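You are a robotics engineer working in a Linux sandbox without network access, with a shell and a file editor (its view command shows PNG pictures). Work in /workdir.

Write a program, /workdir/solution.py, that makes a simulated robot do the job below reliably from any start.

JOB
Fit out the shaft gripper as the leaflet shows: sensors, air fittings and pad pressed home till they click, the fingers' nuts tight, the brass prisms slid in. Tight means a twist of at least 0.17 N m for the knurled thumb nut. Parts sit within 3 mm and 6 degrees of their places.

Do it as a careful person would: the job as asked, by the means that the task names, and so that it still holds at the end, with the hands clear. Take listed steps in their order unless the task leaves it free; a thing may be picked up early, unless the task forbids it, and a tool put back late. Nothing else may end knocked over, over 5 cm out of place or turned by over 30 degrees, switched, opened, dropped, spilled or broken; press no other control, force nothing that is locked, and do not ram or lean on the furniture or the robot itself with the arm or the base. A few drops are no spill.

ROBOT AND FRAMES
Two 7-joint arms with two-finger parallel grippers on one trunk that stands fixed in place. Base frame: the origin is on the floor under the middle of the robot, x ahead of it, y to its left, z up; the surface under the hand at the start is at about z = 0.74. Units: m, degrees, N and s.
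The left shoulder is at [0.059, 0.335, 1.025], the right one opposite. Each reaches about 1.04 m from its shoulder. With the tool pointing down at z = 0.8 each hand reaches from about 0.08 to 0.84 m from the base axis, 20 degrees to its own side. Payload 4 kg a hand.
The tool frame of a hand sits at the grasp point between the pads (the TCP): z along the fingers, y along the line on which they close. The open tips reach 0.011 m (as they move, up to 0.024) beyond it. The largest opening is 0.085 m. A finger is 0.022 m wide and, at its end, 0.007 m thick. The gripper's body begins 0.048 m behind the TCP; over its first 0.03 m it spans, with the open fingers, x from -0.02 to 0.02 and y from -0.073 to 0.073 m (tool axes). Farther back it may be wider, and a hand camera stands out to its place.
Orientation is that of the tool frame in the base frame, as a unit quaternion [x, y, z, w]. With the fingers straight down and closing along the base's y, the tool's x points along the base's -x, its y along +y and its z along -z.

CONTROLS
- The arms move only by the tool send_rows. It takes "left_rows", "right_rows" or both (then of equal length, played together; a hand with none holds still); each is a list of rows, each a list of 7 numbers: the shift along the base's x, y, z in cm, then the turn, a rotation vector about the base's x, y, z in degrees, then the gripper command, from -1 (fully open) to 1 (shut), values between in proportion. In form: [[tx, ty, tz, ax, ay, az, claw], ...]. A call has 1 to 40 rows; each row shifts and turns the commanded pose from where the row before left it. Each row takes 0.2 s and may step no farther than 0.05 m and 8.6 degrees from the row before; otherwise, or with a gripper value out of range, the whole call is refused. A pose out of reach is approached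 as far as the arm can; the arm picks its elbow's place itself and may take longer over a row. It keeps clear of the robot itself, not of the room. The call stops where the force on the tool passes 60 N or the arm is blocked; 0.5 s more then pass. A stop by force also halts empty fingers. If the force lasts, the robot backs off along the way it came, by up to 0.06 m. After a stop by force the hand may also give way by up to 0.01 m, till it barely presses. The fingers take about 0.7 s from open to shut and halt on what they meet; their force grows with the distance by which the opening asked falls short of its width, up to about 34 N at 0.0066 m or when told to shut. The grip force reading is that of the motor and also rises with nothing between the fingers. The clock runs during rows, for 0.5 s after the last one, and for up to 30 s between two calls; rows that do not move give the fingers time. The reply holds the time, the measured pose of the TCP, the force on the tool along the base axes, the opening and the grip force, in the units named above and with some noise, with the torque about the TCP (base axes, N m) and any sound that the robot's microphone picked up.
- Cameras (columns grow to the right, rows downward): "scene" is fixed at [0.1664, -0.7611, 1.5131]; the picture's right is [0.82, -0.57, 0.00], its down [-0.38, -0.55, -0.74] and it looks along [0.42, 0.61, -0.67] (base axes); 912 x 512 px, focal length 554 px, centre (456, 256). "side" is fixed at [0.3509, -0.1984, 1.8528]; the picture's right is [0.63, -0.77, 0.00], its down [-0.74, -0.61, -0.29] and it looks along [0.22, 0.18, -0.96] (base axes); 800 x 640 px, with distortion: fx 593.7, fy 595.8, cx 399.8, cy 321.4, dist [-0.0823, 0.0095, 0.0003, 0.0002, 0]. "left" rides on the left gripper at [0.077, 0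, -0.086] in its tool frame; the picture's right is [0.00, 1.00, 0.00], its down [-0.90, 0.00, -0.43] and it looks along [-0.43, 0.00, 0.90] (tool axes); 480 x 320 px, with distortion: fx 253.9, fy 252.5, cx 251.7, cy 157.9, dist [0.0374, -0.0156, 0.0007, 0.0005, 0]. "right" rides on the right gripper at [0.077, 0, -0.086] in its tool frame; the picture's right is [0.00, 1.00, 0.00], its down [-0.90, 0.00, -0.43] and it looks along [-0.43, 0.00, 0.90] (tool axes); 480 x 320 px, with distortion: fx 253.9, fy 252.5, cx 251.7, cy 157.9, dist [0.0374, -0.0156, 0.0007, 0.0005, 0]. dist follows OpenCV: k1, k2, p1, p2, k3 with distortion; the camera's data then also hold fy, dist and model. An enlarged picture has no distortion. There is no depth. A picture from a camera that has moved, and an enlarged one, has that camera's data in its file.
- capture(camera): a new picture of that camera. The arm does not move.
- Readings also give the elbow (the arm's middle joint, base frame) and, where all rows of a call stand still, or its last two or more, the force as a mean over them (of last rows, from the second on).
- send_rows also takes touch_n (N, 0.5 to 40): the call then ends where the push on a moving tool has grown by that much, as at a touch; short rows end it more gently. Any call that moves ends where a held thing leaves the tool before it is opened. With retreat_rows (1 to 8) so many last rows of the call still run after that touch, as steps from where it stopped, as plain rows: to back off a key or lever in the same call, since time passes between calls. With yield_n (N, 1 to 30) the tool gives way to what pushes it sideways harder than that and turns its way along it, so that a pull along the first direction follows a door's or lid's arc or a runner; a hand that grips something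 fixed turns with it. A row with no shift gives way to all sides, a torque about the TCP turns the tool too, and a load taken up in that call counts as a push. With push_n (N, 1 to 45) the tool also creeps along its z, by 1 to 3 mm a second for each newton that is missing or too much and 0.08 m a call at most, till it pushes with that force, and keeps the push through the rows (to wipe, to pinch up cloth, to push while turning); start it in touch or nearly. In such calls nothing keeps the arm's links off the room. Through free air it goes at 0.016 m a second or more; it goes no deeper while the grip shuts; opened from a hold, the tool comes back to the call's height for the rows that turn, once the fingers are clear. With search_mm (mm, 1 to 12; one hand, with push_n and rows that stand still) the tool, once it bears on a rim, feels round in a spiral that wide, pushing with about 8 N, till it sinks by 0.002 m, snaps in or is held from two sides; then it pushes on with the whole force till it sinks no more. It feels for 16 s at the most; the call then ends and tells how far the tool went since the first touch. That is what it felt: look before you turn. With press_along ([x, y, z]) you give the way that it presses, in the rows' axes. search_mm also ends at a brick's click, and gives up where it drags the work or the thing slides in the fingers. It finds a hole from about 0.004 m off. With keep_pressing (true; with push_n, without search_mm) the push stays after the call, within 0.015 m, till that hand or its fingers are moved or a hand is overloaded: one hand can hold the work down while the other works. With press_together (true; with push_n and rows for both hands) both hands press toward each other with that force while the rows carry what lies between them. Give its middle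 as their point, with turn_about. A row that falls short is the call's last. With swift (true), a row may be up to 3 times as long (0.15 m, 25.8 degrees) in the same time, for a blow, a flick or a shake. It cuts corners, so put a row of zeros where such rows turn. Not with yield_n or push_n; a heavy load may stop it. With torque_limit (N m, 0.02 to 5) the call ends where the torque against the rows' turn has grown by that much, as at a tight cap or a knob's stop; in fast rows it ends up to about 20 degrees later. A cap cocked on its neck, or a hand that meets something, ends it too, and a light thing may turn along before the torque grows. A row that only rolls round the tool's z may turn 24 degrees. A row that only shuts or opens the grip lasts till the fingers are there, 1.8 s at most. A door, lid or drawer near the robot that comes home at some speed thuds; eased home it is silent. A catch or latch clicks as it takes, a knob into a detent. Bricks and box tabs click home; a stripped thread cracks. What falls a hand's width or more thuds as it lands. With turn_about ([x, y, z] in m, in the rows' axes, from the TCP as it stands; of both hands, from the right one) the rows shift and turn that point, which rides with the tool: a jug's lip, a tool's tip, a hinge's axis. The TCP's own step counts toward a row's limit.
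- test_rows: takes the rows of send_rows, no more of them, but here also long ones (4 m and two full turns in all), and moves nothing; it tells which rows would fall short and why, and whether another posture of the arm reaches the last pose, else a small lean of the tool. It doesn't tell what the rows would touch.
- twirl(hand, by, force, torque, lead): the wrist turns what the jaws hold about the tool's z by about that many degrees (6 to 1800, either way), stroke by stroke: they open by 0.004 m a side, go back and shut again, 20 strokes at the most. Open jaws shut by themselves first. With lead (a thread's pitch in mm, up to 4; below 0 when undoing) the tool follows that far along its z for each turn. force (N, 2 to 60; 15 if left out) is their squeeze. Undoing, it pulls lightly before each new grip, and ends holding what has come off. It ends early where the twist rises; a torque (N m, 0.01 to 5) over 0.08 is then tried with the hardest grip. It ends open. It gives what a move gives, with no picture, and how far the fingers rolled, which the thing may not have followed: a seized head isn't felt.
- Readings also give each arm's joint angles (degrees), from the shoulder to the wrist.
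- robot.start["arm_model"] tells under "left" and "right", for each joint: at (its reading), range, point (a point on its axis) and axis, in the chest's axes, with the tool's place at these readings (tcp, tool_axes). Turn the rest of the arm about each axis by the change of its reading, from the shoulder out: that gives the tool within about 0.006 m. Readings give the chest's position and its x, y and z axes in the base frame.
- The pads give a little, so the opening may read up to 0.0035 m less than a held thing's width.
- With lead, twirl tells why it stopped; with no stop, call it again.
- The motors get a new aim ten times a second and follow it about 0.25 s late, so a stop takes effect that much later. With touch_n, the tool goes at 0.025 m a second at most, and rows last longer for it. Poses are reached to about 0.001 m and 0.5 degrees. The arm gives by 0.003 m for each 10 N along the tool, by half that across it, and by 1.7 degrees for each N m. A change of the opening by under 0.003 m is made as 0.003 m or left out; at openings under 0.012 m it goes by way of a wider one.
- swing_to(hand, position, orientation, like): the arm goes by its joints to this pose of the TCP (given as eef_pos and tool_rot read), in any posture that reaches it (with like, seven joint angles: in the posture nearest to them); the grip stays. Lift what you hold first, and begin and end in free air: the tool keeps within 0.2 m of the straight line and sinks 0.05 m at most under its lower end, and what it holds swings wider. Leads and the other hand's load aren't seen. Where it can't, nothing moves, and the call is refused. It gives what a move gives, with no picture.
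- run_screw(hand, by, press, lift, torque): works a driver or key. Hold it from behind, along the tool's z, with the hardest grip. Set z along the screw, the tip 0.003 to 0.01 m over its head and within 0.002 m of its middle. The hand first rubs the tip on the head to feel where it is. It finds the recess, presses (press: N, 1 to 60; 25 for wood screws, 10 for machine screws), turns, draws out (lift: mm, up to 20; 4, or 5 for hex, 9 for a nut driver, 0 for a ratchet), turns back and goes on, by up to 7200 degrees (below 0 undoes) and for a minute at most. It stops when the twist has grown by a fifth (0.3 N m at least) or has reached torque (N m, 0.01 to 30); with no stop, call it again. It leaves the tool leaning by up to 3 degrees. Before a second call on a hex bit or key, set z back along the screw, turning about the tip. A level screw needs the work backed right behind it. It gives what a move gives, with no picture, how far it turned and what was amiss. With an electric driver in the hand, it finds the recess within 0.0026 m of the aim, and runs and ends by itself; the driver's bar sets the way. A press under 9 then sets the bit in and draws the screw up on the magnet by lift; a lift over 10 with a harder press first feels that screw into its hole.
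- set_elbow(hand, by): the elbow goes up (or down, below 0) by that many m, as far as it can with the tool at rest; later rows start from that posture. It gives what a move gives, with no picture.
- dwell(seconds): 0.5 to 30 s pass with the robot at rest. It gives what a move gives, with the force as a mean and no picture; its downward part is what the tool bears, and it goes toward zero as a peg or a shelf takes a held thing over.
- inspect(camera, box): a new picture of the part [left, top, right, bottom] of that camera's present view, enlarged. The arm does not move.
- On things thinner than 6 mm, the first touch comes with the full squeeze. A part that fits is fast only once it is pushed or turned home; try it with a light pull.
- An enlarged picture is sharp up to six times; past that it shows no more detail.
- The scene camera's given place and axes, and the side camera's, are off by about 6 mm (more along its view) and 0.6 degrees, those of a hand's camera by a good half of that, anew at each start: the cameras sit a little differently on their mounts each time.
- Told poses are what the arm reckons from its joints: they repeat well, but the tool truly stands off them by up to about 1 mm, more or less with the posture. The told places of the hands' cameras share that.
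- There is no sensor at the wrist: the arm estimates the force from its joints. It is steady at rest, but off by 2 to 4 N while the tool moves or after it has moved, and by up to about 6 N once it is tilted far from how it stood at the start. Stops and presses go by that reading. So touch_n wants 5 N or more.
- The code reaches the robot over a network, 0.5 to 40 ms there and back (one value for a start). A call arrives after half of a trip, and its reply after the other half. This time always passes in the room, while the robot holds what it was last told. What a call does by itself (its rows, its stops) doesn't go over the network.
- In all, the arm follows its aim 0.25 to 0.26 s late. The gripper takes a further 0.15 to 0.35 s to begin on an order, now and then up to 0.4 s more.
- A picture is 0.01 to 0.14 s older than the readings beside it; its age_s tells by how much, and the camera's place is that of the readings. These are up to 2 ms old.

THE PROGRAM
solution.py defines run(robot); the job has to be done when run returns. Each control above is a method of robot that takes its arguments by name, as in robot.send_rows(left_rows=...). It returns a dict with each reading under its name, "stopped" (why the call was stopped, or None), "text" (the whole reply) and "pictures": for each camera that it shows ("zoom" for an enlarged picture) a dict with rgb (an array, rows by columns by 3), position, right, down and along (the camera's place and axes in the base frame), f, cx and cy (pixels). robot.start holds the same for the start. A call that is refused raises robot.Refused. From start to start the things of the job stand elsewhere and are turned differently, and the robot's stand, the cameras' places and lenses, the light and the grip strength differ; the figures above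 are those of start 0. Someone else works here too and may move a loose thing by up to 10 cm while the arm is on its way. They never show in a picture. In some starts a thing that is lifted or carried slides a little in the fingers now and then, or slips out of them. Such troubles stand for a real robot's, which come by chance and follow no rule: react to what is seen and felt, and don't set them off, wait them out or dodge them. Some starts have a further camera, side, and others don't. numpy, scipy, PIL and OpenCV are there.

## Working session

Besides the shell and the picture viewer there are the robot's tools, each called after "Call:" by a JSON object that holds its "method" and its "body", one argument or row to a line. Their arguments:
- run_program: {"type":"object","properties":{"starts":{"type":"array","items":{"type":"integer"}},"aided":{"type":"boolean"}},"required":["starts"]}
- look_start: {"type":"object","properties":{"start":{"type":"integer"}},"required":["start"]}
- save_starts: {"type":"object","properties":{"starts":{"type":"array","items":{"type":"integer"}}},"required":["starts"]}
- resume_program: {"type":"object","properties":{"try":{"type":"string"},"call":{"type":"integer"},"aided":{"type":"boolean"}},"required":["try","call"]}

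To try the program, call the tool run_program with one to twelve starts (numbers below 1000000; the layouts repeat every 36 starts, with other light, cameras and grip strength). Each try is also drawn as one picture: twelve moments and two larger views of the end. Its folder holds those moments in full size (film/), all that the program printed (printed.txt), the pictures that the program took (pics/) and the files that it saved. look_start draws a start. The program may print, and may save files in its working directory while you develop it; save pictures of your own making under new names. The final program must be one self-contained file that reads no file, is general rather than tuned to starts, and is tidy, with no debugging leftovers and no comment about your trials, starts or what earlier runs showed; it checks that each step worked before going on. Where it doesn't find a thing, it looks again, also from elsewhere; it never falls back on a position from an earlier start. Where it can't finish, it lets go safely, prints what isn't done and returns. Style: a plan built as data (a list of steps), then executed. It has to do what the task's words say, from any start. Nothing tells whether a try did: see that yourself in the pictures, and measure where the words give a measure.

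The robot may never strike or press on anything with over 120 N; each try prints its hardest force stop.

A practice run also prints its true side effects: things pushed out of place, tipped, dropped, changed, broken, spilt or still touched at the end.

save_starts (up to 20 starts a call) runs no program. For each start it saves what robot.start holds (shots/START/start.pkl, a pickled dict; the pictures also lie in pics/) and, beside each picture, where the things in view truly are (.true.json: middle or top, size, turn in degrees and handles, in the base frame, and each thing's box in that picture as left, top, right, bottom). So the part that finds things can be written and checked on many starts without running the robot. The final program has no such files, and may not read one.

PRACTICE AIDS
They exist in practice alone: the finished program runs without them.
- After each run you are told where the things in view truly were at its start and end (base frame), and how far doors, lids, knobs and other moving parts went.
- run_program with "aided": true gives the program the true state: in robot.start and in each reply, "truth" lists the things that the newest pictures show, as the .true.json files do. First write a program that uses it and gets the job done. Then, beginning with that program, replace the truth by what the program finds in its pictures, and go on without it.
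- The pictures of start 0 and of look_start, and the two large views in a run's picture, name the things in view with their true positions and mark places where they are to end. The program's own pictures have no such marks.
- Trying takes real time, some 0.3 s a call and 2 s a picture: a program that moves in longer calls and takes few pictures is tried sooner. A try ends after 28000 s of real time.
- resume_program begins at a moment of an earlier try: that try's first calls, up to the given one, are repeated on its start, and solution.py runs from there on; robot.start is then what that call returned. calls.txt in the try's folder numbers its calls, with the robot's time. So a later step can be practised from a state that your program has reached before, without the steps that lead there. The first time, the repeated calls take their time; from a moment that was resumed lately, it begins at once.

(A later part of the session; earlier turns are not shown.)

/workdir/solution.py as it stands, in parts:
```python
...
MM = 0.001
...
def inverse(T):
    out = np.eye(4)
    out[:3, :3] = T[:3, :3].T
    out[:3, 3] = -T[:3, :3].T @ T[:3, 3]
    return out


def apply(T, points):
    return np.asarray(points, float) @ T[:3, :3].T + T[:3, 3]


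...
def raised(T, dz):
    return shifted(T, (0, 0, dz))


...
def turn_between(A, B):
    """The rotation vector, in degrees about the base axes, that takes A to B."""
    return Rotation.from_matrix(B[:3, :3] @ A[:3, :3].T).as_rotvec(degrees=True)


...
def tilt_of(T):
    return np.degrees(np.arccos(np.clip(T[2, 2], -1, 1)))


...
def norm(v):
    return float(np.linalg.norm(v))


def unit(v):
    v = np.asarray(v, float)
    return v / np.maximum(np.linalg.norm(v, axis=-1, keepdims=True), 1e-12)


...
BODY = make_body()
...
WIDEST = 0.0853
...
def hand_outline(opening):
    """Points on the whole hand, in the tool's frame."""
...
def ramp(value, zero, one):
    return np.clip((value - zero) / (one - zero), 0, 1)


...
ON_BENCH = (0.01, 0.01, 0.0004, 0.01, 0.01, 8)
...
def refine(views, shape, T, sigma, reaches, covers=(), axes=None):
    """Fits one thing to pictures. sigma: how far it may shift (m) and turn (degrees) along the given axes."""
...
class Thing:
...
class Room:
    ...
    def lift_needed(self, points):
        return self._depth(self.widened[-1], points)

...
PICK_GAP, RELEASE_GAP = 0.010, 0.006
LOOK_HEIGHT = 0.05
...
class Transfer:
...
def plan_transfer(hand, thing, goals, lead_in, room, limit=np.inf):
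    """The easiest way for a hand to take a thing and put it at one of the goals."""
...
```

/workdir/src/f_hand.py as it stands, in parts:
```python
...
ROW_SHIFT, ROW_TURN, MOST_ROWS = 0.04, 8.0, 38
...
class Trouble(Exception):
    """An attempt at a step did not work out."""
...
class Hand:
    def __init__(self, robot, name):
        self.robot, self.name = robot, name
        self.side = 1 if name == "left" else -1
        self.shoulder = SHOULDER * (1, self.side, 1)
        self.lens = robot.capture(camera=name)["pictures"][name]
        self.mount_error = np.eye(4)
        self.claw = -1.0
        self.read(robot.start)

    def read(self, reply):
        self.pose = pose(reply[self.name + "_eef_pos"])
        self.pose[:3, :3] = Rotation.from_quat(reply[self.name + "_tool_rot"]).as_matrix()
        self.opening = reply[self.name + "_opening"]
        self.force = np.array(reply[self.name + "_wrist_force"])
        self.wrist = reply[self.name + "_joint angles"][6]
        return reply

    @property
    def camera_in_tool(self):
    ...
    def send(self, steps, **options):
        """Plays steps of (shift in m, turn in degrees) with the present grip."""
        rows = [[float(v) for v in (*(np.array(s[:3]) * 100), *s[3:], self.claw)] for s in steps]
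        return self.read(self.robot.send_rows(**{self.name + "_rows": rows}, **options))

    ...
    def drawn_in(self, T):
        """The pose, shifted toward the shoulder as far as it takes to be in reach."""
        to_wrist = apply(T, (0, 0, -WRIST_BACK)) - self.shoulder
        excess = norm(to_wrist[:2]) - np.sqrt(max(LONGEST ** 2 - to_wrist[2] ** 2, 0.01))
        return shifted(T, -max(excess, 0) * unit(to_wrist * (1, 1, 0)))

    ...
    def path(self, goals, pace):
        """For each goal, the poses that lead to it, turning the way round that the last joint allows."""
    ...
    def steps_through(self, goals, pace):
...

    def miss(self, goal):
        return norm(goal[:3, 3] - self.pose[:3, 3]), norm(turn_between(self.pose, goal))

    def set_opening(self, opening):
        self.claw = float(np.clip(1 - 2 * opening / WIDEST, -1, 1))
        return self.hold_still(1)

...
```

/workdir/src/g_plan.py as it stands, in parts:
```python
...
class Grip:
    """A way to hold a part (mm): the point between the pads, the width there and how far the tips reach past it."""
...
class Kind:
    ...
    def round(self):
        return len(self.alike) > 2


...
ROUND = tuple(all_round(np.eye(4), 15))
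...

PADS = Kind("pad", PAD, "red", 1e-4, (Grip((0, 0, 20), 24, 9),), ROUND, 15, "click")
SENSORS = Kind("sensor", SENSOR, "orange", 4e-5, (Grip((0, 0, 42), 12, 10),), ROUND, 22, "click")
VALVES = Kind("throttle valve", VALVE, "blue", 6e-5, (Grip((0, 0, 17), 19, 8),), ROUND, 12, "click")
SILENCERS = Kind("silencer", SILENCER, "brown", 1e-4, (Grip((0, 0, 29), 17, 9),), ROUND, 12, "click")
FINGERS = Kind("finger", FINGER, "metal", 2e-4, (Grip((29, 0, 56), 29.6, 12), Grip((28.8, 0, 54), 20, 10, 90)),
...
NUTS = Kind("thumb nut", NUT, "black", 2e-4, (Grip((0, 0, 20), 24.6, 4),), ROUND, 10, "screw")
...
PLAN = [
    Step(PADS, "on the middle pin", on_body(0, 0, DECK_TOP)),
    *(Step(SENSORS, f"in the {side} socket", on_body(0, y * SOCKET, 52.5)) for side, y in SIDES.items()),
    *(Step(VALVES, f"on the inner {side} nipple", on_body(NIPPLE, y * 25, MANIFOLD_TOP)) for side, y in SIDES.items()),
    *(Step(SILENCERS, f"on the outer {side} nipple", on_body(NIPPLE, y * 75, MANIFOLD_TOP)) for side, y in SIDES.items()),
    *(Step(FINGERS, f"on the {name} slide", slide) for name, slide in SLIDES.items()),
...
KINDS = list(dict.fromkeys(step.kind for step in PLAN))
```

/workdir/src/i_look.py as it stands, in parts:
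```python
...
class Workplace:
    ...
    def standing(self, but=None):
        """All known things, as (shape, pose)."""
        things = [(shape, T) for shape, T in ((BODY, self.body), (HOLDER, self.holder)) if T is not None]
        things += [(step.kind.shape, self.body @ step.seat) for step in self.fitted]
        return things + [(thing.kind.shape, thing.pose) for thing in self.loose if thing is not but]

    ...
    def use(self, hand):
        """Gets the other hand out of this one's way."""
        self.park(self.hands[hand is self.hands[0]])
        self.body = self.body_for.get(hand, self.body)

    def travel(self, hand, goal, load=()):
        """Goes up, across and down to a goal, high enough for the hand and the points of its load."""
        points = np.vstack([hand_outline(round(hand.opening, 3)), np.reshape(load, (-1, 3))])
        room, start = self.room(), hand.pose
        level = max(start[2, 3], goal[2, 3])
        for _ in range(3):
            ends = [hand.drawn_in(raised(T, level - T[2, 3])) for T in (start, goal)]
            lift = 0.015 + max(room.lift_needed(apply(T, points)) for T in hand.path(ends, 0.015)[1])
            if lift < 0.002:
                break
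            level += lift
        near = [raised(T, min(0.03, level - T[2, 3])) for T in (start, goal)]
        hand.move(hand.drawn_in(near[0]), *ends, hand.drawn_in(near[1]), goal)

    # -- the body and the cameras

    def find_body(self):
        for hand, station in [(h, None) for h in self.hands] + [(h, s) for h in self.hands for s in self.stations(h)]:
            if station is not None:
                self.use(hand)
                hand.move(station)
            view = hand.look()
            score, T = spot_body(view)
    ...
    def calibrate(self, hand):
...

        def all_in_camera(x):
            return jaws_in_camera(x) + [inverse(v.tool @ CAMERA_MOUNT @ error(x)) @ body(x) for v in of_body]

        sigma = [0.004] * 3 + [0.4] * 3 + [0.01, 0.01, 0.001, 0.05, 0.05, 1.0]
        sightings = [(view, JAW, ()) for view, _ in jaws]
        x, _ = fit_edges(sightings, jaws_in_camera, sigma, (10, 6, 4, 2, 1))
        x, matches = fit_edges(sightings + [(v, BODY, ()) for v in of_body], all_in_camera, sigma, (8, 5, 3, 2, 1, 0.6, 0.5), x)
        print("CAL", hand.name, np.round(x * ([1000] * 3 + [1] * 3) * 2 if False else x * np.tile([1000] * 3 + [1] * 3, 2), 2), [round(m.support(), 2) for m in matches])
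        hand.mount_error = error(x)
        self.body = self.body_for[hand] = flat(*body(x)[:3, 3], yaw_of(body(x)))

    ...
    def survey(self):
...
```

```bash
cd /workdir && python - <<'E'
s=open('src/f_hand.py').read()
s=s.replace('''        self.claw = -1.0
''','''        self.claw = -1.0
        self.sounds = []
''').replace('''        return reply

    @property''','''        if reply.get("heard"):
            self.sounds.append(str(reply["heard"]))
        return reply

    @property''')
s=s.replace('''    def miss(''','''    def feel(self, goal, touch=6.0):
        """Goes straight toward a goal until something is touched; tells how far short of it the tool is, m."""
        self.send(self.steps_through([goal], 0.005)[:MOST_ROWS] or [np.zeros(6)], touch_n=touch)
        return self.pose[2, 3] - goal[2, 3]

    def press(self, force, deepest, free):
        """Pushes straight down, giving way sideways, till the force or the depth is reached, and lets up again.

        free is the force reading in free air. Tells whether anything clicked.
        """
        start, sent, heard = self.pose[:3, 3], np.zeros(3), len(self.sounds)
        inward = unit((self.shoulder - start) * (1, 1, 0))
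        for _ in range(30):
            felt = self.force - free
            if felt[2] > (min(force, 10) if len(self.sounds) > heard else force) or self.pose[2, 3] < deepest:
                break
            down = 2.5 * MM * ramp(norm(felt[:2]), 5, 2)
            step = np.r_[np.clip(felt[:2] * 0.2 * MM, -MM, MM), -down] + 0.12 * down * inward
            self.send([np.r_[step, 0, 0, 0]])
            sent += step
            note("press", np.round(sent * 1000, 1), np.round((self.pose[:3, 3] - start) * 1000, 1), self.force - free, self.sounds[heard:])
        self.send([np.r_[self.pose[:3, 3] - start - sent, 0, 0, 0] / 3] * 3)
        return any(word in sound for sound in self.sounds[heard:] for word in ("snap", "click"))

    def miss(''')
open('src/f_hand.py','w').write(s)
s=open('src/g_plan.py').read()
s=s.replace('(Grip((0, 0, 20), 24, 9),)','(Grip((0, 0, 15), 24, 9), Grip((0, 0, 21), 24, 8, cost=5))')
s=s.replace('(Grip((0, 0, 42), 12, 10),), ROUND, 22','(Grip((0, 0, 39), 12, 14), Grip((0, 0, 43), 12, 9, cost=5)), ROUND, 18.5')
s=s.replace('(Grip((0, 0, 17), 19, 8),)','(Grip((0, 0, 14), 19, 9), Grip((0, 0, 18), 19, 7, cost=5))')
s=s.replace('(Grip((0, 0, 29), 17, 9),)','(Grip((0, 0, 28), 17, 10), Grip((0, 0, 30), 17, 8, cost=3))')
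s=s.replace('52.5','56')
open('src/g_plan.py','w').write(s)
s=open('src/i_look.py').read()
a=s.index('    def travel('); b=s.index('    # -- the body and')
s=s[:a]+'''    def travel(self, hand, goal, load=(), descend=True):
        """Goes up, across and down to a goal, with the hand and the points of its load above all that is known."""
        points = np.vstack([hand_outline(round(hand.opening, 3)), np.reshape(load, (-1, 3))])
        room, start = self.room(), hand.pose
        tallest = max(apply(T, shape.corners)[:, 2].max() for shape, T in self.standing())
        level = max(max(T[2, 3], tallest + 0.018 - (points @ T[2, :3]).min()) for T in (start, goal))
        for _ in range(3):
            ends = [hand.drawn_in(raised(T, level - T[2, 3])) for T in (start, goal)]
            lift = 0.01 + max(room.lift_needed(apply(T, points)) for T in hand.path(ends, 0.015)[1])
            if lift < 0.002:
                break
            level += lift
        near = [hand.drawn_in(raised(T, min(0.04, level - T[2, 3]))) for T in (start, goal)]
        hand.move(near[0], *ends, *([near[1], goal] if descend else []))

'''+s[b:]
s=s.replace('        print("CAL", hand.name, np.round(x * ([1000] * 3 + [1] * 3) * 2 if False else x','        note("CAL", hand.name, np.round(x').replace('print("','note("')
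open('src/i_look.py','w').write(s)
E
cat > src/j_job.py <<'E'


# ---------------------------------------------------------------- carrying out the steps

@dataclass
class Load:
    """A part between the jaws."""
    hand: Hand
    kind: Kind
    in_tool: np.ndarray
    width: float

    @property
    def pose(self):
        return self.hand.pose @ self.in_tool

    def tool_for(self, T):
        return T @ inverse(self.in_tool)


class Fitter(Workplace):
    def choose(self, step):
        best = Transfer(np.inf)
        for thing in [t for t in self.loose if t.kind is step.kind]:
            room = self.room(but=thing)
            for hand in self.hands:
                goals = [self.body @ step.seat @ turn for turn in step.kind.alike]
                move = plan_transfer(hand, thing, goals, step.kind.lead_in * MM, room, best.cost)
                best = move if move.hand else best
        return best

    def take(self, move):
        hand, thing, grasp, shape = move.hand, move.thing, move.grasp, move.thing.kind.shape
        note("take", hand.name, "cost", round(move.cost), "lean", round(180 - tilt_of(grasp.tool)), grasp.width, thing.pose[:3, 3])
        self.use(hand)
        hand.claw = 1 - 2 * (grasp.width + PICK_GAP) / WIDEST
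        self.travel(hand, hand.drawn_in(raised(move.start @ grasp.tool, LOOK_HEIGHT)))
        view = hand.look(apply(move.start, shape.corners), 0.008)
        found = refine([view], shape, move.start, ON_BENCH, (4, 2, 1, 0.6, 0.4), self.standing(but=thing))
        note("pre", view.n, round(found.score, 2), delta(move.start, found.pose))
        self.loose.remove(thing)
        if found.score < 0.5:
            raise Trouble("the part is no longer there")
        tool = found.pose @ grasp.tool
        hand.move(raised(tool, LOOK_HEIGHT - 0.01))
        if hand.feel(tool) > 0.002:
            raise Trouble("the jaws met something on the way down")
        hand.set_opening(0)
        if abs(hand.opening - grasp.width) > 0.003:
            raise Trouble("the jaws did not close on the part")
        off = inverse(hand.pose) @ tool
        load = Load(hand, thing.kind, pose(off[:3, 3] * (1, 0, 1), turn_between(np.eye(4), off) * (0, 1, 0)) @ inverse(grasp.tool), grasp.width)
        self.watch(load, "shut")
        return load

    def watch(self, load, tag):
        hand, shape = load.hand, load.kind.shape
        view = hand.look(apply(load.pose, shape.corners), 0.008)
        stay = refine([view], shape, load.pose, (0.0003, 0.0002, 0.0001, 0.1, 0.1, 0.1), (0.7, 0.5, 0.4), self.standing(), hand.pose)
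        free = refine([view], shape, load.pose, (0.002, 0.0002, 0.002, 0.1, 3, 0.1), (3, 2, 1, 0.6, 0.4), self.standing(), hand.pose)
        note(tag, view.n, round(stay.score, 2), delta(load.pose, stay.pose)[:3], round(free.score, 2), delta(load.pose, free.pose), hand.opening)
        keep("held", view.n, load.kind.name, load.in_tool)
        if free.score > stay.score + 0.2 and free.score > 0.55:
            load.in_tool = inverse(hand.pose) @ free.pose
        elif stay.score > 0.55:
            load.in_tool = inverse(hand.pose) @ stay.pose

    def sight_body(self, load, point, margin, sigma, reaches):
        view = load.hand.look(point, margin)
        found = refine([view], BODY, self.body, sigma, reaches, self.standing()[1:] + [(load.kind.shape, load.pose)])
        note("body", view.n, round(found.score, 2), delta(self.body, found.pose))
        if found.score < 0.45:
            raise Trouble("the body is no longer where it was")
        moved = found.pose @ inverse(self.body)
        self.body_for = {hand: moved @ T for hand, T in self.body_for.items()}
        self.body = found.pose

    def seat(self, load, step, in_body):
        hand, kind, lead_in = load.hand, load.kind, load.kind.lead_in * MM

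        def tool(height):
            return raised(load.tool_for(self.body @ in_body), height)

        self.travel(hand, tool(lead_in + 0.015), apply(load.in_tool, kind.shape.samples[:, :3]), descend=False)
        self.watch(load, "high")
        self.sight_body(load, (self.body @ in_body)[:3, 3], 0.09, (0.003, 0.003, 1e-5, 1e-3, 1e-3, 1), (5, 3, 2, 1, 0.6))
        hand.move(hand.drawn_in(tool(lead_in + 0.015)), tool(lead_in + 0.004))
        self.watch(load, "hover")
        self.sight_body(load, (self.body @ in_body)[:3, 3], 0.05, (0.001, 0.001, 1e-5, 1e-3, 1e-3, 0.1), (1.5, 1, 0.6, 0.4))
        hand.move(tool(lead_in + 0.002))
        free = hand.force
        note("miss", wdelta(tool(lead_in + 0.002), hand.pose), free)
        short = hand.feel(tool(-0.004)) - 0.004
        note("at", wdelta(tool(0), hand.pose), hand.force)
        if kind.fastening == "click":
            clicked = hand.press(30, tool(-0.005)[2, 3], free)
            note("pressed", clicked, wdelta(tool(0), hand.pose), hand.force)
        elif kind.fastening == "rest" and short > 0.001:
            hand.press(12, tool(-0.002)[2, 3], free)
            note("pressed", wdelta(tool(0), hand.pose), hand.force)
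        elif kind.fastening == "screw":
            for _ in range(4):
                reply = hand.read(hand.robot.twirl(hand=hand.name, by=720, force=15, torque=0.25, lead=2.0))
                note("twirl", wdelta(tool(0), hand.pose), hand.force, hand.opening, [l for l in reply["text"].split("\n") if not l.startswith(("left", "right", "chest"))], hand.wrist)
                self.check(hand, step)
                if reply["stopped"]:
                    break
        hand.set_opening(load.width + RELEASE_GAP)
        hand.move(hand.drawn_in(raised(hand.pose, 0.035)))
        return self.check(hand, step)

    def check(self, hand, step):
        goal, shape = self.body @ step.seat, step.kind.shape
        view = hand.look(apply(goal, shape.corners), 0.012)
        found = max((refine([view], shape, raised(goal, dz), (0.0003, 0.0003, 0.004, 0.3, 0.3, 0.3), (3, 2, 1, 0.6, 0.4), self.standing())
                     for dz in (0, 0.004, 0.008)), key=lambda f: f.score)
        note("check", view.n, round(found.score, 2), delta(goal, found.pose), hand.sounds[-3:])
        return found.score > 0.45

    def fit(self, step):
        note("STEP", step.kind.name, step.place)
        move = self.choose(step)
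        if not move.hand:
            raise Trouble("no part of this kind is in reach")
        in_body = inverse(self.body) @ move.goal
        try:
            if self.seat(self.take(move), step, in_body):
                self.fitted.append(step)
        except Trouble:
            move.hand.look()
            move.hand.set_opening(move.grasp.width + PICK_GAP)
            move.hand.move(move.hand.drawn_in(raised(move.hand.pose, 0.08)))
            move.hand.look()
            raise
E
cat > dev/hook.py <<'E'

# ---- dev hooks
import pickle, time, traceback, sys
np.set_printoptions(suppress=True,linewidth=200,precision=3)
LOG=[]; KEPT=[]; SNAPS=[]; CALLS=[]; NOW=[0.]
def note(*a): print(f'[{len(CALLS)} {NOW[0]:.0f}s p{len(LOG)}]',*a,flush=True)
def keep(*a): KEPT.append(a)
class Spy:
    def __init__(s,r): s._r=r
    def __getattr__(s,n):
        f=getattr(s._r,n)
        if n in('start','Refused'): return f
        def g(**k):
            r=f(**k); NOW[0]=r.get('time_s',NOW[0]); CALLS.append((n,k,{a:b for a,b in r.items() if a not in('pictures','text')}))
            if r.get('heard'): note('HEARD',r['heard'])
            if r.get('stopped') and 'as much as was asked' not in r['stopped']: note('STOPPED',r['stopped'][:150])
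            return r
        return g
_look=Hand.look
def look(self,*a,**k):
    v=_look(self,*a,**k); v.n=len(LOG)
    LOG.append((self.name,dict(f=v.f,cx=v.centre[0]+.5,cy=v.centre[1]+.5),v.tool,v.opening,self.camera_in_tool)); return v
Hand.look=look
def state(W):
    return dict(call=len(CALLS),pic=len(LOG),body=W.body,body_for={h.name:b for h,b in W.body_for.items()},holder=W.holder,loose=[(t.kind.name,t.pose,t.score) for t in W.loose],
        fitted=[PLAN.index(s) for s in W.fitted],bare=W.bare,foreign=W.foreign,mount={h.name:h.mount_error for h in W.hands})
def dump(W):
    SNAPS.append(state(W)); pickle.dump((LOG,SNAPS[-1],SNAPS,KEPT,CALLS),open('log.pkl','wb'))
def restore(W,path,i=None):
    d=pickle.load(open(path,'rb')); st=d[1] if i is None else d[2][i]
    K={k.name:k for k in KINDS}
    W.body=st['body']; W.holder=st['holder']; W.bare,W.foreign=st['bare'],st['foreign']
    W.loose=[Thing(K[n],T,s) for n,T,s in st['loose']]; W.fitted=[PLAN[i] for i in st['fitted']]
    for h in W.hands: h.mount_error=st['mount'][h.name]; W.body_for[h]=st['body_for'][h.name]
def delta(A,B): 
    D=inverse(A)@B; return np.round(np.r_[D[:3,3]*1000,Rotation.from_matrix(D[:3,:3]).as_rotvec(degrees=True)],1)+0
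def wdelta(A,B): return np.round(np.r_[(B[:3,3]-A[:3,3])*1000,turn_between(A,B)],1)+0
E
cat > dev/t5.py <<'E'
def run(robot):
    W=Fitter(Spy(robot))
    try:
        W.survey(); dump(W)
        note('FOUND',[(k.name,sum(t.kind is k for t in W.loose)) for k in KINDS])
        for i,step in enumerate(PLAN):
            if i>=11 and PLAN[7+(i-7)%4] not in W.fitted: continue
            if step.kind is NUTS and any(s.kind is NUTS for s in W.fitted): continue
            try: W.fit(step)
            except Trouble as e: note('TROUBLE',e)
            dump(W)
    except Exception: traceback.print_exc(file=sys.stdout)
    dump(W); print(' '*3000)
E
cat src/[a-y]_*.py dev/hook.py dev/t5.py > solution.py; python -c "import solution"
```

```text
(no output)
```

Call:
{"method": "run_program", "body": {
  "starts": [1,5,10,2,4,8,9,12]
}}

```text
start 1: the program ran to its end; ended at 1 s after 4 calls; force stops 0; side effects: none; picture: runs/013_start1/film.png
truly, at the start (base frame, m): gripper finger middle [0.493, 0.36, 0.776], turned -77.0 degrees; prism insert middle [0.437, -0.278, 0.758], turned 20.0 degrees; gripper finger middle [0.606, 0.349, 0.776], turned -155.0 degrees; prism insert middle [0.532, -0.3, 0.758], turned -18.0 degrees; gripper finger middle [0.469, 0.181, 0.776], turned -116.0 degrees; prism insert middle [0.541, -0.064, 0.758], turned 53.0 degrees; gripper finger middle [0.701, 0.525, 0.776], turned 102.0 degrees; prism insert middle [0.615, -0.034, 0.758], turned 90.0 degrees; knurled thumb nut middle [0.742, 0.453, 0.752], turned 162.0 degrees; knurled thumb nut middle [0.557, 0.472, 0.752], turned 29.0 degrees; knurled thumb nut middle [0.678, 0.426, 0.752], turned 40.0 degrees; knurled thumb nut middle [0.576, 0.413, 0.752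], turned 125.0 degrees; proximity sensor middle [0.685, -0.091, 0.775], turned -81.0 degrees; throttle valve middle [0.537, -0.151, 0.758], turned -35.0 degrees; air silencer middle [0.35, -0.001, 0.76], turned 53.0 degrees; proximity sensor middle [0.693, -0.147, 0.775], turned -81.0 degrees
truly, at the end (base frame, m): gripper finger middle [0.493, 0.36, 0.776], turned -77.0 degrees; prism insert middle [0.437, -0.278, 0.758], turned 20.0 degrees; gripper finger middle [0.606, 0.349, 0.776], turned -155.0 degrees; prism insert middle [0.532, -0.3, 0.758], turned -18.0 degrees; gripper finger middle [0.469, 0.181, 0.776], turned -116.0 degrees; prism insert middle [0.541, -0.064, 0.758], turned 53.0 degrees; gripper finger middle [0.701, 0.525, 0.776], turned 102.0 degrees; prism insert middle [0.615, -0.034, 0.758], turned 90.0 degrees; knurled thumb nut middle [0.742, 0.453, 0.752], turned 162.0 degrees; knurled thumb nut middle [0.557, 0.472, 0.752], turned 29.0 degrees; knurled thumb nut middle [0.678, 0.426, 0.752], turned 40.0 degrees; knurled thumb nut middle [0.576, 0.413, 0.752], turned 125.0 degrees; proximity sensor middle [0.685, -0.091, 0.775], turned -81.0 degrees; throttle valve middle [0.537, -0.151, 0.758], turned -35.0 degrees; air silencer middle [0.35, -0.001, 0.76], turned 53.0 degrees; proximity sensor middle [0.693, -0.147, 0.775], turned -81.0 degrees

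start 5: the program ran to its end; ended at 704 s after 482 calls; force stops 0; side effects: none; picture: runs/013_start5/film.png
truly, at the start (base frame, m): gripper finger middle [0.388, 0.338, 0.776], turned -104.0 degrees; prism insert middle [0.626, -0.162, 0.758], turned 172.0 degrees; gripper finger middle [0.675, 0.53, 0.776], turned 113.0 degrees; prism insert middle [0.424, 0.146, 0.758], turned 151.0 degrees; gripper finger middle [0.484, 0.237, 0.776], turned -96.0 degrees; prism insert middle [0.615, -0.22, 0.758], turned -105.0 degrees; gripper finger middle [0.492, 0.338, 0.776], turned 21.0 degrees; prism insert middle [0.601, -0.339, 0.758], turned -102.0 degrees; knurled thumb nut middle [0.58, 0.358, 0.752], turned -65.0 degrees; knurled thumb nut middle [0.327, 0.13, 0.752], turned 100.0 degrees; knurled thumb nut middle [0.638, 0.401, 0.752], turned -25.0 degrees; knurled thumb nut middle [0.653, 0.249, 0.752], turned 68.0 degrees; proximity sensor middle [0.741, -0.169, 0.775], turned -86.0 degrees; throttle valve middle [0.565, -0.164, 0.758], turned 35.0 degrees; air silencer middle [0.5, -0.13, 0.76], turned -95.0 degrees; proximity sensor middle [0.744, -0.225, 0.775], turned -86.0 degrees
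truly, at the end (base frame, m): gripper finger middle [0.595, -0.001, 0.836], turned 90.0 degrees; prism insert middle [0.667, 0.041, 0.854], turned 90.0 degrees; gripper finger middle [0.667, -0.001, 0.836], turned 90.0 degrees; prism insert middle [0.668, 0.099, 0.854], turned -90.0 degrees; gripper finger middle [0.667, 0.141, 0.836], turned -90.0 degrees; prism insert middle [0.595, 0.099, 0.854], turned -90.0 degrees; gripper finger middle [0.595, 0.141, 0.836], turned -90.0 degrees; prism insert middle [0.595, 0.041, 0.854], turned 90.0 degrees; knurled thumb nut middle [0.58, 0.358, 0.752], turned -65.0 degrees; knurled thumb nut middle [0.327, 0.13, 0.752], turned 100.0 degrees; knurled thumb nut middle [0.638, 0.401, 0.752], turned -25.0 degrees; knurled thumb nut middle [0.667, 0.163, 0.824], turned -12.0 degrees; proximity sensor middle [0.631, 0.132, 0.823], turned -60.0 degrees; throttle valve middle [0.549, 0.095, 0.788], turned 21.0 degrees; air silencer middle [0.549, -0.005, 0.791], turned -124.0 degrees; proximity sensor middle [0.631, 0.008, 0.823], turned -59.0 degrees

start 10: the program ran to its end; ended at 583 s after 400 calls; force stops 0; side effects: none; picture: runs/013_start10/film.png
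truly, at the start (base frame, m): gripper finger middle [0.725, 0.149, 0.776], turned -9.0 degrees; prism insert middle [0.483, -0.176, 0.758], turned 46.0 degrees; gripper finger middle [0.524, 0.169, 0.776], turned -151.0 degrees; prism insert middle [0.726, -0.375, 0.758], turned -88.0 degrees; gripper finger middle [0.632, 0.232, 0.776], turned -149.0 degrees; prism insert middle [0.559, -0.328, 0.758], turned -98.0 degrees; gripper finger middle [0.433, 0.051, 0.776], turned 39.0 degrees; prism insert middle [0.381, -0.258, 0.758], turned -142.0 degrees; knurled thumb nut middle [0.566, 0.323, 0.752], turned -15.0 degrees; knurled thumb nut middle [0.651, -0.191, 0.752], turned -102.0 degrees; knurled thumb nut middle [0.718, 0.242, 0.752], turned -27.0 degrees; knurled thumb nut middle [0.499, 0.25, 0.752], turned -101.0 degrees; proximity sensor middle [0.757, -0.225, 0.775], turned -93.0 degrees; throttle valve middle [0.491, -0.098, 0.758], turned 116.0 degrees; air silencer middle [0.542, -0.21, 0.76], turned 65.0 degrees; proximity sensor middle [0.754, -0.281, 0.775], turned -93.0 degrees
truly, at the end (base frame, m): gripper finger middle [0.725, 0.149, 0.776], turned -9.0 degrees; prism insert middle [0.667, -0.059, 0.854], turned 90.0 degrees; gripper finger middle [0.667, 0.039, 0.839], turned -90.0 degrees; prism insert middle [0.726, -0.375, 0.758], turned -88.0 degrees; gripper finger middle [0.595, 0.041, 0.836], turned -90.0 degrees; prism insert middle [0.559, -0.328, 0.758], turned -98.0 degrees; gripper finger middle [0.667, -0.101, 0.836], turned 90.0 degrees; prism insert middle [0.595, -0.001, 0.854], turned -90.0 degrees; knurled thumb nut middle [0.566, 0.323, 0.752], turned -15.0 degrees; knurled thumb nut middle [0.667, -0.123, 0.824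], turned -109.0 degrees; knurled thumb nut middle [0.718, 0.242, 0.752], turned -27.0 degrees; knurled thumb nut middle [0.499, 0.25, 0.752], turned -101.0 degrees; proximity sensor middle [0.631, -0.092, 0.823], turned -76.0 degrees; throttle valve middle [0.549, -0.055, 0.788], turned 101.0 degrees; air silencer middle [0.549, -0.105, 0.791], turned 35.0 degrees; proximity sensor middle [0.631, 0.032, 0.823], turned -60.0 degrees

start 2: the program ran to its end; ended at 705 s after 496 calls; force stops 0; side effects: none; picture: runs/013_start2/film.png
truly, at the start (base frame, m): gripper finger middle [0.526, 0.267, 0.776], turned 91.0 degrees; prism insert middle [0.745, -0.015, 0.758], turned 64.0 degrees; gripper finger middle [0.537, 0.404, 0.776], turned -54.0 degrees; prism insert middle [0.597, -0.144, 0.758], turned -83.0 degrees; gripper finger middle [0.756, 0.445, 0.776], turned 170.0 degrees; prism insert middle [0.415, -0.177, 0.758], turned 47.0 degrees; gripper finger middle [0.674, 0.355, 0.776], turned 43.0 degrees; prism insert middle [0.606, -0.387, 0.758], turned 37.0 degrees; knurled thumb nut middle [0.59, 0.233, 0.752], turned -59.0 degrees; knurled thumb nut middle [0.631, 0.545, 0.752], turned -32.0 degrees; knurled thumb nut middle [0.482, 0.19, 0.752], turned 6.0 degrees; knurled thumb nut middle [0.819, 0.5, 0.752], turned 86.0 degrees; proximity sensor middle [0.681, -0.117, 0.775], turned -66.0 degrees; throttle valve middle [0.738, 0.141, 0.758], turned -127.0 degrees; air silencer middle [0.614, -0.304, 0.76], turned -21.0 degrees; proximity sensor middle [0.704, -0.168, 0.775], turned -66.0 degrees
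truly, at the end (base frame, m): gripper finger middle [0.783, 0.014, 0.779], turned 92.0 degrees; prism insert middle [0.743, -0.016, 0.758], turned 60.0 degrees; gripper finger middle [0.667, 0.141, 0.836], turned -90.0 degrees; prism insert middle [0.595, 0.099, 0.854], turned -90.0 degrees; gripper finger middle [0.595, 0.141, 0.836], turned -90.0 degrees; prism insert middle [0.667, 0.1, 0.854], turned -90.0 degrees; gripper finger middle [0.595, -0.001, 0.836], turned 90.0 degrees; prism insert middle [0.595, 0.041, 0.854], turned 90.0 degrees; knurled thumb nut middle [0.59, 0.233, 0.752], turned -59.0 degrees; knurled thumb nut middle [0.667, 0.163, 0.824], turned -143.0 degrees; knurled thumb nut middle [0.482, 0.19, 0.752], turned 6.0 degrees; knurled thumb nut middle [0.819, 0.5, 0.752], turned 86.0 degrees; proximity sensor middle [0.631, 0.132, 0.823], turned -45.0 degrees; throttle valve middle [0.549, 0.045, 0.788], turned 8.0 degrees; air silencer middle [0.549, 0.145, 0.791], turned -36.0 degrees; proximity sensor middle [0.631, 0.008, 0.823], turned -45.0 degrees

start 4: the program ran to its end; ended at 588 s after 405 calls; force stops 0; side effects: none; picture: runs/013_start4/film.png
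truly, at the start (base frame, m): gripper finger middle [0.565, 0.303, 0.776], turned 44.0 degrees; prism insert middle [0.499, -0.055, 0.758], turned 95.0 degrees; gripper finger middle [0.602, 0.568, 0.776], turned -14.0 degrees; prism insert middle [0.357, -0.031, 0.758], turned 84.0 degrees; gripper finger middle [0.715, 0.419, 0.776], turned -68.0 degrees; prism insert middle [0.475, -0.267, 0.758], turned -168.0 degrees; gripper finger middle [0.735, 0.252, 0.776], turned -87.0 degrees; prism insert middle [0.636, -0.223, 0.758], turned -59.0 degrees; knurled thumb nut middle [0.465, 0.234, 0.752], turned 78.0 degrees; knurled thumb nut middle [0.831, 0.36, 0.752], turned 5.0 degrees; knurled thumb nut middle [0.617, 0.511, 0.752], turned -13.0 degrees; knurled thumb nut middle [0.484, 0.502, 0.752], turned 39.0 degrees; proximity sensor middle [0.648, -0.101, 0.775], turned -117.0 degrees; throttle valve middle [0.419, 0.1, 0.758], turned 47.0 degrees; air silencer middle [0.474, -0.207, 0.76], turned -67.0 degrees; proximity sensor middle [0.622, -0.15, 0.775], turned -117.0 degrees
truly, at the end (base frame, m): gripper finger middle [0.684, 0.097, 0.812], turned 129.0 degrees; prism insert middle [0.499, -0.055, 0.758], turned 95.0 degrees; gripper finger middle [0.595, 0.049, 0.836], turned 89.0 degrees; prism insert middle [0.357, -0.031, 0.758], turned 84.0 degrees; gripper finger middle [0.595, 0.191, 0.836], turned -90.0 degrees; prism insert middle [0.475, -0.267, 0.758], turned -168.0 degrees; gripper finger middle [0.667, 0.191, 0.836], turned -89.0 degrees; prism insert middle [0.594, 0.048, 0.824], turned 116.0 degrees; knurled thumb nut middle [0.465, 0.234, 0.752], turned 78.0 degrees; knurled thumb nut middle [0.831, 0.36, 0.752], turned 5.0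 degrees; knurled thumb nut middle [0.617, 0.511, 0.752], turned -13.0 degrees; knurled thumb nut middle [0.667, 0.213, 0.824], turned -72.0 degrees; proximity sensor middle [0.647, -0.101, 0.775], turned -118.0 degrees; throttle valve middle [0.549, 0.145, 0.788], turned 77.0 degrees; air silencer middle [0.474, -0.207, 0.76], turned -67.0 degrees; proximity sensor middle [0.631, 0.058, 0.823], turned -105.0 degrees

start 8: the program ran to its end; ended at 664 s after 437 calls; force stops 0; side effects: none; picture: runs/013_start8/film.png
truly, at the start (base frame, m): gripper finger middle [0.91, 0.38, 0.776], turned -178.0 degrees; prism insert middle [0.478, -0.063, 0.758], turned 101.0 degrees; gripper finger middle [0.782, 0.378, 0.776], turned -26.0 degrees; prism insert middle [0.727, -0.135, 0.758], turned -165.0 degrees; gripper finger middle [0.521, 0.387, 0.776], turned -104.0 degrees; prism insert middle [0.518, -0.311, 0.758], turned 118.0 degrees; gripper finger middle [0.688, 0.218, 0.776], turned -113.0 degrees; prism insert middle [0.581, -0.391, 0.758], turned 128.0 degrees; knurled thumb nut middle [0.417, 0.192, 0.752], turned -62.0 degrees; knurled thumb nut middle [0.472, 0.072, 0.752], turned 12.0 degrees; knurled thumb nut middle [0.734, 0.038, 0.752], turned 153.0 degrees; knurled thumb nut middle [0.589, 0.347, 0.752], turned 93.0 degrees; proximity sensor middle [0.725, -0.221, 0.775], turned -89.0 degrees; throttle valve middle [0.638, -0.411, 0.758], turned -153.0 degrees; air silencer middle [0.683, -0.421, 0.76], turned -11.0 degrees; proximity sensor middle [0.726, -0.277, 0.775], turned -89.0 degrees
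truly, at the end (base frame, m): gripper finger middle [0.595, -0.101, 0.836], turned 90.0 degrees; prism insert middle [0.667, -0.059, 0.854], turned 90.0 degrees; gripper finger middle [0.595, 0.041, 0.836], turned -90.0 degrees; prism insert middle [0.595, -0.059, 0.854], turned 90.0 degrees; gripper finger middle [0.667, -0.101, 0.836], turned 90.0 degrees; prism insert middle [0.595, -0.001, 0.854], turned -90.0 degrees; gripper finger middle [0.667, 0.041, 0.836], turned -90.0 degrees; prism insert middle [0.667, 0.0, 0.854], turned -90.0 degrees; knurled thumb nut middle [0.417, 0.192, 0.752], turned -62.0 degrees; knurled thumb nut middle [0.667, 0.063, 0.824], turned -40.0 degrees; knurled thumb nut middle [0.734, 0.038, 0.752], turned 153.0 degrees; knurled thumb nut middle [0.589, 0.347, 0.752], turned 93.0 degrees; proximity sensor middle [0.631, 0.032, 0.823], turned -60.0 degrees; throttle valve middle [0.549, -0.005, 0.788], turned -136.0 degrees; air silencer middle [0.549, -0.105, 0.791], turned -11.0 degrees; proximity sensor middle [0.631, -0.092, 0.823], turned -74.0 degrees

start 9: the program ran to its end; ended at 682 s after 450 calls; force stops 0; side effects: none; picture: runs/013_start9/film.png
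truly, at the start (base frame, m): gripper finger middle [0.707, 0.363, 0.776], turned -147.0 degrees; prism insert middle [0.725, -0.039, 0.758], turned 11.0 degrees; gripper finger middle [0.453, 0.34, 0.776], turned -133.0 degrees; prism insert middle [0.589, -0.305, 0.758], turned 146.0 degrees; gripper finger middle [0.428, 0.034, 0.776], turned 48.0 degrees; prism insert middle [0.563, -0.208, 0.758], turned -5.0 degrees; gripper finger middle [0.529, 0.233, 0.776], turned -77.0 degrees; prism insert middle [0.755, -0.345, 0.758], turned 76.0 degrees; knurled thumb nut middle [0.63, -0.194, 0.752], turned 143.0 degrees; knurled thumb nut middle [0.761, 0.191, 0.752], turned 157.0 degrees; knurled thumb nut middle [0.727, 0.112, 0.752], turned -123.0 degrees; knurled thumb nut middle [0.685, 0.172, 0.752], turned -66.0 degrees; proximity sensor middle [0.688, -0.283, 0.775], turned -89.0 degrees; throttle valve middle [0.407, -0.099, 0.758], turned -119.0 degrees; air silencer middle [0.755, -0.128, 0.76], turned -136.0 degrees; proximity sensor middle [0.688, -0.339, 0.775], turned -89.0 degrees
truly, at the end (base frame, m): gripper finger middle [0.595, -0.101, 0.836], turned 90.0 degrees; prism insert middle [0.725, -0.039, 0.758], turned 11.0 degrees; gripper finger middle [0.667, 0.041, 0.836], turned -89.0 degrees; prism insert middle [0.667, 0.0, 0.854], turned -89.0 degrees; gripper finger middle [0.667, -0.101, 0.836], turned 90.0 degrees; prism insert middle [0.662, -0.034, 0.804], turned -176.0 degrees; gripper finger middle [0.595, 0.041, 0.836], turned -89.0 degrees; prism insert middle [0.595, 0.0, 0.854], turned -90.0 degrees; knurled thumb nut middle [0.63, -0.194, 0.752], turned 143.0 degrees; knurled thumb nut middle [0.761, 0.191, 0.752], turned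 157.0 degrees; knurled thumb nut middle [0.727, 0.112, 0.752], turned -123.0 degrees; knurled thumb nut middle [0.667, 0.063, 0.824], turned -148.0 degrees; proximity sensor middle [0.631, 0.032, 0.823], turned -60.0 degrees; throttle valve middle [0.549, -0.005, 0.788], turned -73.0 degrees; air silencer middle [0.549, -0.105, 0.791], turned 74.0 degrees; proximity sensor middle [0.631, -0.092, 0.823], turned -59.0 degrees

start 12: the program ran to its end; ended at 695 s after 497 calls; force stops 0; side effects: none; picture: runs/013_start12/film.png
truly, at the start (base frame, m): gripper finger middle [0.428, 0.032, 0.776], turned -179.0 degrees; prism insert middle [0.523, -0.201, 0.758], turned -159.0 degrees; gripper finger middle [0.581, 0.519, 0.776], turned 103.0 degrees; prism insert middle [0.397, -0.119, 0.758], turned -35.0 degrees; gripper finger middle [0.527, 0.261, 0.776], turned -122.0 degrees; prism insert middle [0.546, -0.138, 0.758], turned 6.0 degrees; gripper finger middle [0.855, 0.324, 0.776], turned -138.0 degrees; prism insert middle [0.474, -0.273, 0.758], turned 31.0 degrees; knurled thumb nut middle [0.768, 0.148, 0.752], turned -28.0 degrees; knurled thumb nut middle [0.452, 0.11, 0.752], turned -53.0 degrees; knurled thumb nut middle [0.673, 0.417, 0.752], turned -180.0 degrees; knurled thumb nut middle [0.373, 0.277, 0.752], turned 90.0 degrees; proximity sensor middle [0.639, -0.191, 0.775], turned -77.0 degrees; throttle valve middle [0.64, -0.109, 0.758], turned 166.0 degrees; air silencer middle [0.76, -0.316, 0.76], turned 165.0 degrees; proximity sensor middle [0.651, -0.245, 0.775], turned -77.0 degrees
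truly, at the end (base frame, m): gripper finger middle [0.595, 0.141, 0.836], turned -90.0 degrees; prism insert middle [0.666, 0.041, 0.854], turned 91.0 degrees; gripper finger middle [0.667, -0.001, 0.836], turned 91.0 degrees; prism insert middle [0.667, 0.1, 0.854], turned -90.0 degrees; gripper finger middle [0.667, 0.141, 0.836], turned -90.0 degrees; prism insert middle [0.594, 0.099, 0.854], turned -90.0 degrees; gripper finger middle [0.595, -0.001, 0.836], turned 90.0 degrees; prism insert middle [0.475, -0.273, 0.758], turned 31.0 degrees; knurled thumb nut middle [0.768, 0.148, 0.752], turned -28.0 degrees; knurled thumb nut middle [0.452, 0.11, 0.752], turned -53.0 degrees; knurled thumb nut middle [0.667, 0.163, 0.824], turned 86.0 degrees; knurled thumb nut middle [0.373, 0.277, 0.752], turned 90.0 degrees; proximity sensor middle [0.631, 0.008, 0.823], turned -61.0 degrees; throttle valve middle [0.549, 0.045, 0.788], turned 151.0 degrees; air silencer middle [0.549, 0.145, 0.791], turned 150.0 degrees; proximity sensor middle [0.631, 0.132, 0.823], turned -45.0 degrees
```

```bash
cd /workdir/runs; for d in 013*; do echo == $d; grep -E 'FOUND|TROUBLE|STOPPED|Error|twirl' $d/printed.txt | tr -s ' ' | cut -c1-260; done
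```

```text
== 013_start1
ValueError: max() iterable argument is empty
== 013_start10
[123 75s p102] FOUND [('pad', 1), ('sensor', 2), ('throttle valve', 2), ('silencer', 2), ('finger', 4), ('thumb nut', 4), ('prism', 4)]
[129 85s p105] TROUBLE the part is no longer there
[302 258s p155] TROUBLE the body is no longer where it was
[338 320s p169] TROUBLE no part of this kind is in reach
[354 394s p175] twirl [ 0.1 0. 3.9 -0.1 -0.4 179.7] [-2.8 -0.3 0. ] 0.0376 ['time_s: 393.6', 'fingers rolled: 720.0', 'strokes: 5'] -115.3
[356 453s p176] twirl [ -0.1 -0.2 1.8 0.9 0.8 -179.8] [-0.5 0.4 -0.6] 0.0376 ['time_s: 453.4', 'fingers rolled: 720.0', 'strokes: 5'] -113.5
[358 512s p177] twirl [ -0.1 0.5 0.5 -1.7 -0.5 179.9] [-1.6 0.8 -1.8] 0.0376 ['time_s: 512.0', 'fingers rolled: 720.0', 'strokes: 5'] -113.3
[360 525s p178] STOPPED the twist at the wrist rose to the torque asked for
[360 525s p178] twirl [ 0. 0.5 0.7 -1.3 -0.4 165.7] [-1. 0.1 1.5] 0.0376 ['time_s: 525.1', 'fingers rolled: 2.0', 'strokes: 2', 'stopped: the twist at the wrist rose to the torque asked for'] -126.4
== 013_start12
[117 76s p96] FOUND [('pad', 1), ('sensor', 2), ('throttle valve', 2), ('silencer', 2), ('finger', 5), ('thumb nut', 4), ('prism', 4)]
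[389 451s p179] twirl [-0.3 0.6 4.3 0.2 -0.5 -0.2] [ 0. -1.4 -0.2] 0.0375 ['time_s: 451.0', 'fingers rolled: 720.0', 'strokes: 6'] 55.1
[391 511s p180] twirl [-0.7 0.5 3.1 0.1 -1.6 0. ] [-0.4 -0.7 0.4] 0.0375 ['time_s: 510.8', 'fingers rolled: 720.0', 'strokes: 6'] 53.0
[393 571s p181] twirl [-0.1 1.1 2.4 0.2 -1.5 -0.4] [ 0.7 -1.7 -0.3] 0.0375 ['time_s: 571.2', 'fingers rolled: 720.0', 'strokes: 6'] 52.6
[395 585s p182] STOPPED the twist at the wrist rose to the torque asked for
[395 585s p182] twirl [-1.1 0.9 2.7 -0.3 -1.9 30.4] [ 0.1 -0.4 -0.1] 0.0375 ['time_s: 585.3', 'fingers rolled: 27.0', 'strokes: 2', 'stopped: the twist at the wrist rose to the torque asked for'] 25.2
[493 692s p207] STOPPED stopped in row 4 (right hand): the held thing left the tool; the commanded pose is now the measured one
[497 695s p209] TROUBLE the right arm stopped: stopped in row 4 (right hand): the held thing left the tool; the commanded pose is now the measured one
== 013_start2
[126 89s p104] FOUND [('pad', 1), ('sensor', 2), ('throttle valve', 2), ('silencer', 2), ('finger', 4), ('thumb nut', 4), ('prism', 4)]
[434 497s p187] twirl [ 0.3 -0.3 3.6 -0.6 0.6 0.2] [-0.4 1.4 -0.4] 0.0367 ['time_s: 496.6', 'fingers rolled: 720.0', 'strokes: 6'] 53.4
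[436 558s p188] twirl [ 0. 0.8 1.7 -1. 1.3 -0.3] [-0.2 0.1 -0.4] 0.0376 ['time_s: 558.2', 'fingers rolled: 720.0', 'strokes: 6'] 54.6
[438 618s p189] twirl [ 0.4 0.2 -0.4 -1.7 1.7 -0.1] [ 1. 0.5 -0.5] 0.0376 ['time_s: 617.6', 'fingers rolled: 720.0', 'strokes: 6'] 55.0
[440 630s p190] STOPPED the twist at the wrist rose to the torque asked for
[440 630s p190] twirl [ 0.2 -0.1 -0.4 -1.8 1.4 -14.8] [-0.5 0.3 -0.7] 0.0376 ['time_s: 629.9', 'fingers rolled: 2.0', 'strokes: 2', 'stopped: the twist at the wrist rose to the torque asked for'] 68.2
== 013_start4
[122 76s p101] FOUND [('pad', 1), ('sensor', 2), ('throttle valve', 2), ('silencer', 2), ('finger', 4), ('thumb nut', 4), ('prism', 4)]
[128 82s p104] TROUBLE the part is no longer there
[134 86s p107] TROUBLE the part is no longer there
[222 196s p131] TROUBLE the part is no longer there
[358 411s p172] twirl [-0.5 0.4 3.5 0.4 -0.1 -0.7] [ 0.1 0.4 -0.6] 0.0376 ['time_s: 410.6', 'fingers rolled: 720.0', 'strokes: 6'] 31.6
[360 471s p173] twirl [-0.6 -0.3 2.3 0.7 -0.9 -0.7] [-1.3 0.4 0. ] 0.0376 ['time_s: 471.1', 'fingers rolled: 720.0', 'strokes: 6'] 31.2
[362 532s p174] twirl [-0.6 -0.6 0.3 0.2 -1.1 -0.7] [-0.7 -0.6 0.3] 0.0376 ['time_s: 532.0', 'fingers rolled: 720.0', 'strokes: 6'] 31.0
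[364 545s p175] STOPPED the twist at the wrist rose to the torque asked for
[364 545s p175] twirl [ -0.7 -0.7 0.5 0.8 -0.7 -32.9] [-0.4 1.6 -0.8] 0.0376 ['time_s: 545.2', 'fingers rolled: 21.0', 'strokes: 2', 'stopped: the twist at the wrist rose to the torque asked for'] 62.4
[374 552s p180] TROUBLE the part is no longer there
[382 557s p183] TROUBLE the jaws met something on the way down
== 013_start5
[128 83s p107] FOUND [('pad', 1), ('sensor', 2), ('throttle valve', 2), ('silencer', 2), ('finger', 4), ('thumb nut', 4), ('prism', 4)]
[398 466s p190] twirl [-0.7 0.5 3.7 0.8 -0.8 0.4] [1.4 0.1 1.9] 0.0375 ['time_s: 466.3', 'fingers rolled: 720.0', 'strokes: 6'] 53.6
[400 529s p191] twirl [-0.3 0.3 2.2 0.8 -0.8 0.4] [-1. 0.7 1. ] 0.0375 ['time_s: 528.7', 'fingers rolled: 720.0', 'strokes: 6'] 52.5
[402 589s p192] twirl [-0.7 0.2 1.2 1.1 -1.1 0.4] [0. 0.3 1.3] 0.0375 ['time_s: 589.2', 'fingers rolled: 720.0', 'strokes: 6'] 51.9
[404 602s p193] STOPPED the twist at the wrist rose to the torque asked for
[404 602s p193] twirl [ -0.6 0.2 1.2 1.3 -0.7 -18.8] [-0.1 0.1 2. ] 0.0375 ['time_s: 601.5', 'fingers rolled: 11.0', 'strokes: 2', 'stopped: the twist at the wrist rose to the torque asked for'] 69.1
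== 013_start8
[115 74s p94] FOUND [('pad', 1), ('sensor', 2), ('throttle valve', 2), ('silencer', 2), ('finger', 4), ('thumb nut', 4), ('prism', 4)]
[121 86s p97] TROUBLE the part is no longer there
[358 430s p173] twirl [-0.4 -0.4 4.1 0.6 -0.4 -0.4] [-0.1 0.3 0.3] 0.0377 ['time_s: 430.4', 'fingers rolled: 720.0', 'strokes: 6'] 46.6
[360 490s p174] twirl [-0.7 -0.8 1.8 0.3 -1.5 -1.1] [-1.1 0.4 -0.7] 0.0377 ['time_s: 490.5', 'fingers rolled: 720.0', 'strokes: 6'] 47.3
[362 551s p175] twirl [-0.9 -0.4 -0.4 0.7 -1.9 -0.9] [-0.3 0.4 -0.4] 0.0377 ['time_s: 551.1', 'fingers rolled: 720.0', 'strokes: 6'] 46.6
[364 564s p176] STOPPED the twist at the wrist rose to the torque asked for
[364 564s p176] twirl [ -0.7 -0.2 -0.2 1.3 -1.6 -22. ] [0.1 0.6 0.6] 0.0377 ['time_s: 564.0', 'fingers rolled: 11.0', 'strokes: 2', 'stopped: the twist at the wrist rose to the torque asked for'] 66.0
== 013_start9
[122 79s p101] FOUND [('pad', 1), ('sensor', 2), ('throttle valve', 2), ('silencer', 2), ('finger', 5), ('thumb nut', 4), ('prism', 4)]
[263 240s p138] STOPPED stopped in row 8 (right hand): the held thing left the tool; the commanded pose is now the measured one
[267 243s p140] TROUBLE the right arm stopped: stopped in row 8 (right hand): the held thing left the tool; the commanded pose is now the measured one
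[383 464s p181] twirl [ 0.2 -0.1 4.2 -0.2 0.7 -0.1] [0.3 1.3 0. ] 0.0375 ['time_s: 463.5', 'fingers rolled: 720.0', 'strokes: 6'] 63.5
[385 524s p182] twirl [ 0.6 0.1 2.8 -0.4 1.4 -0.4] [-0.5 0.9 0.6] 0.0375 ['time_s: 523.8', 'fingers rolled: 720.0', 'strokes: 6'] 62.7
[387 586s p183] twirl [ 0.8 -0.3 0.8 -0.5 1.5 -0.9] [1.2 1.1 1. ] 0.0375 ['time_s: 585.6', 'fingers rolled: 720.0', 'strokes: 6'] 62.9
[389 598s p184] STOPPED the twist at the wrist rose to the torque asked for
[389 598s p184] twirl [ 0.6 -0.3 1. -0.6 1.2 -22.1] [0. 0.3 0.4] 0.0375 ['time_s: 598.5', 'fingers rolled: 11.0', 'strokes: 2', 'stopped: the twist at the wrist rose to the torque asked for'] 82.5
[450 682s p207] TROUBLE no part of this kind is in reach
```

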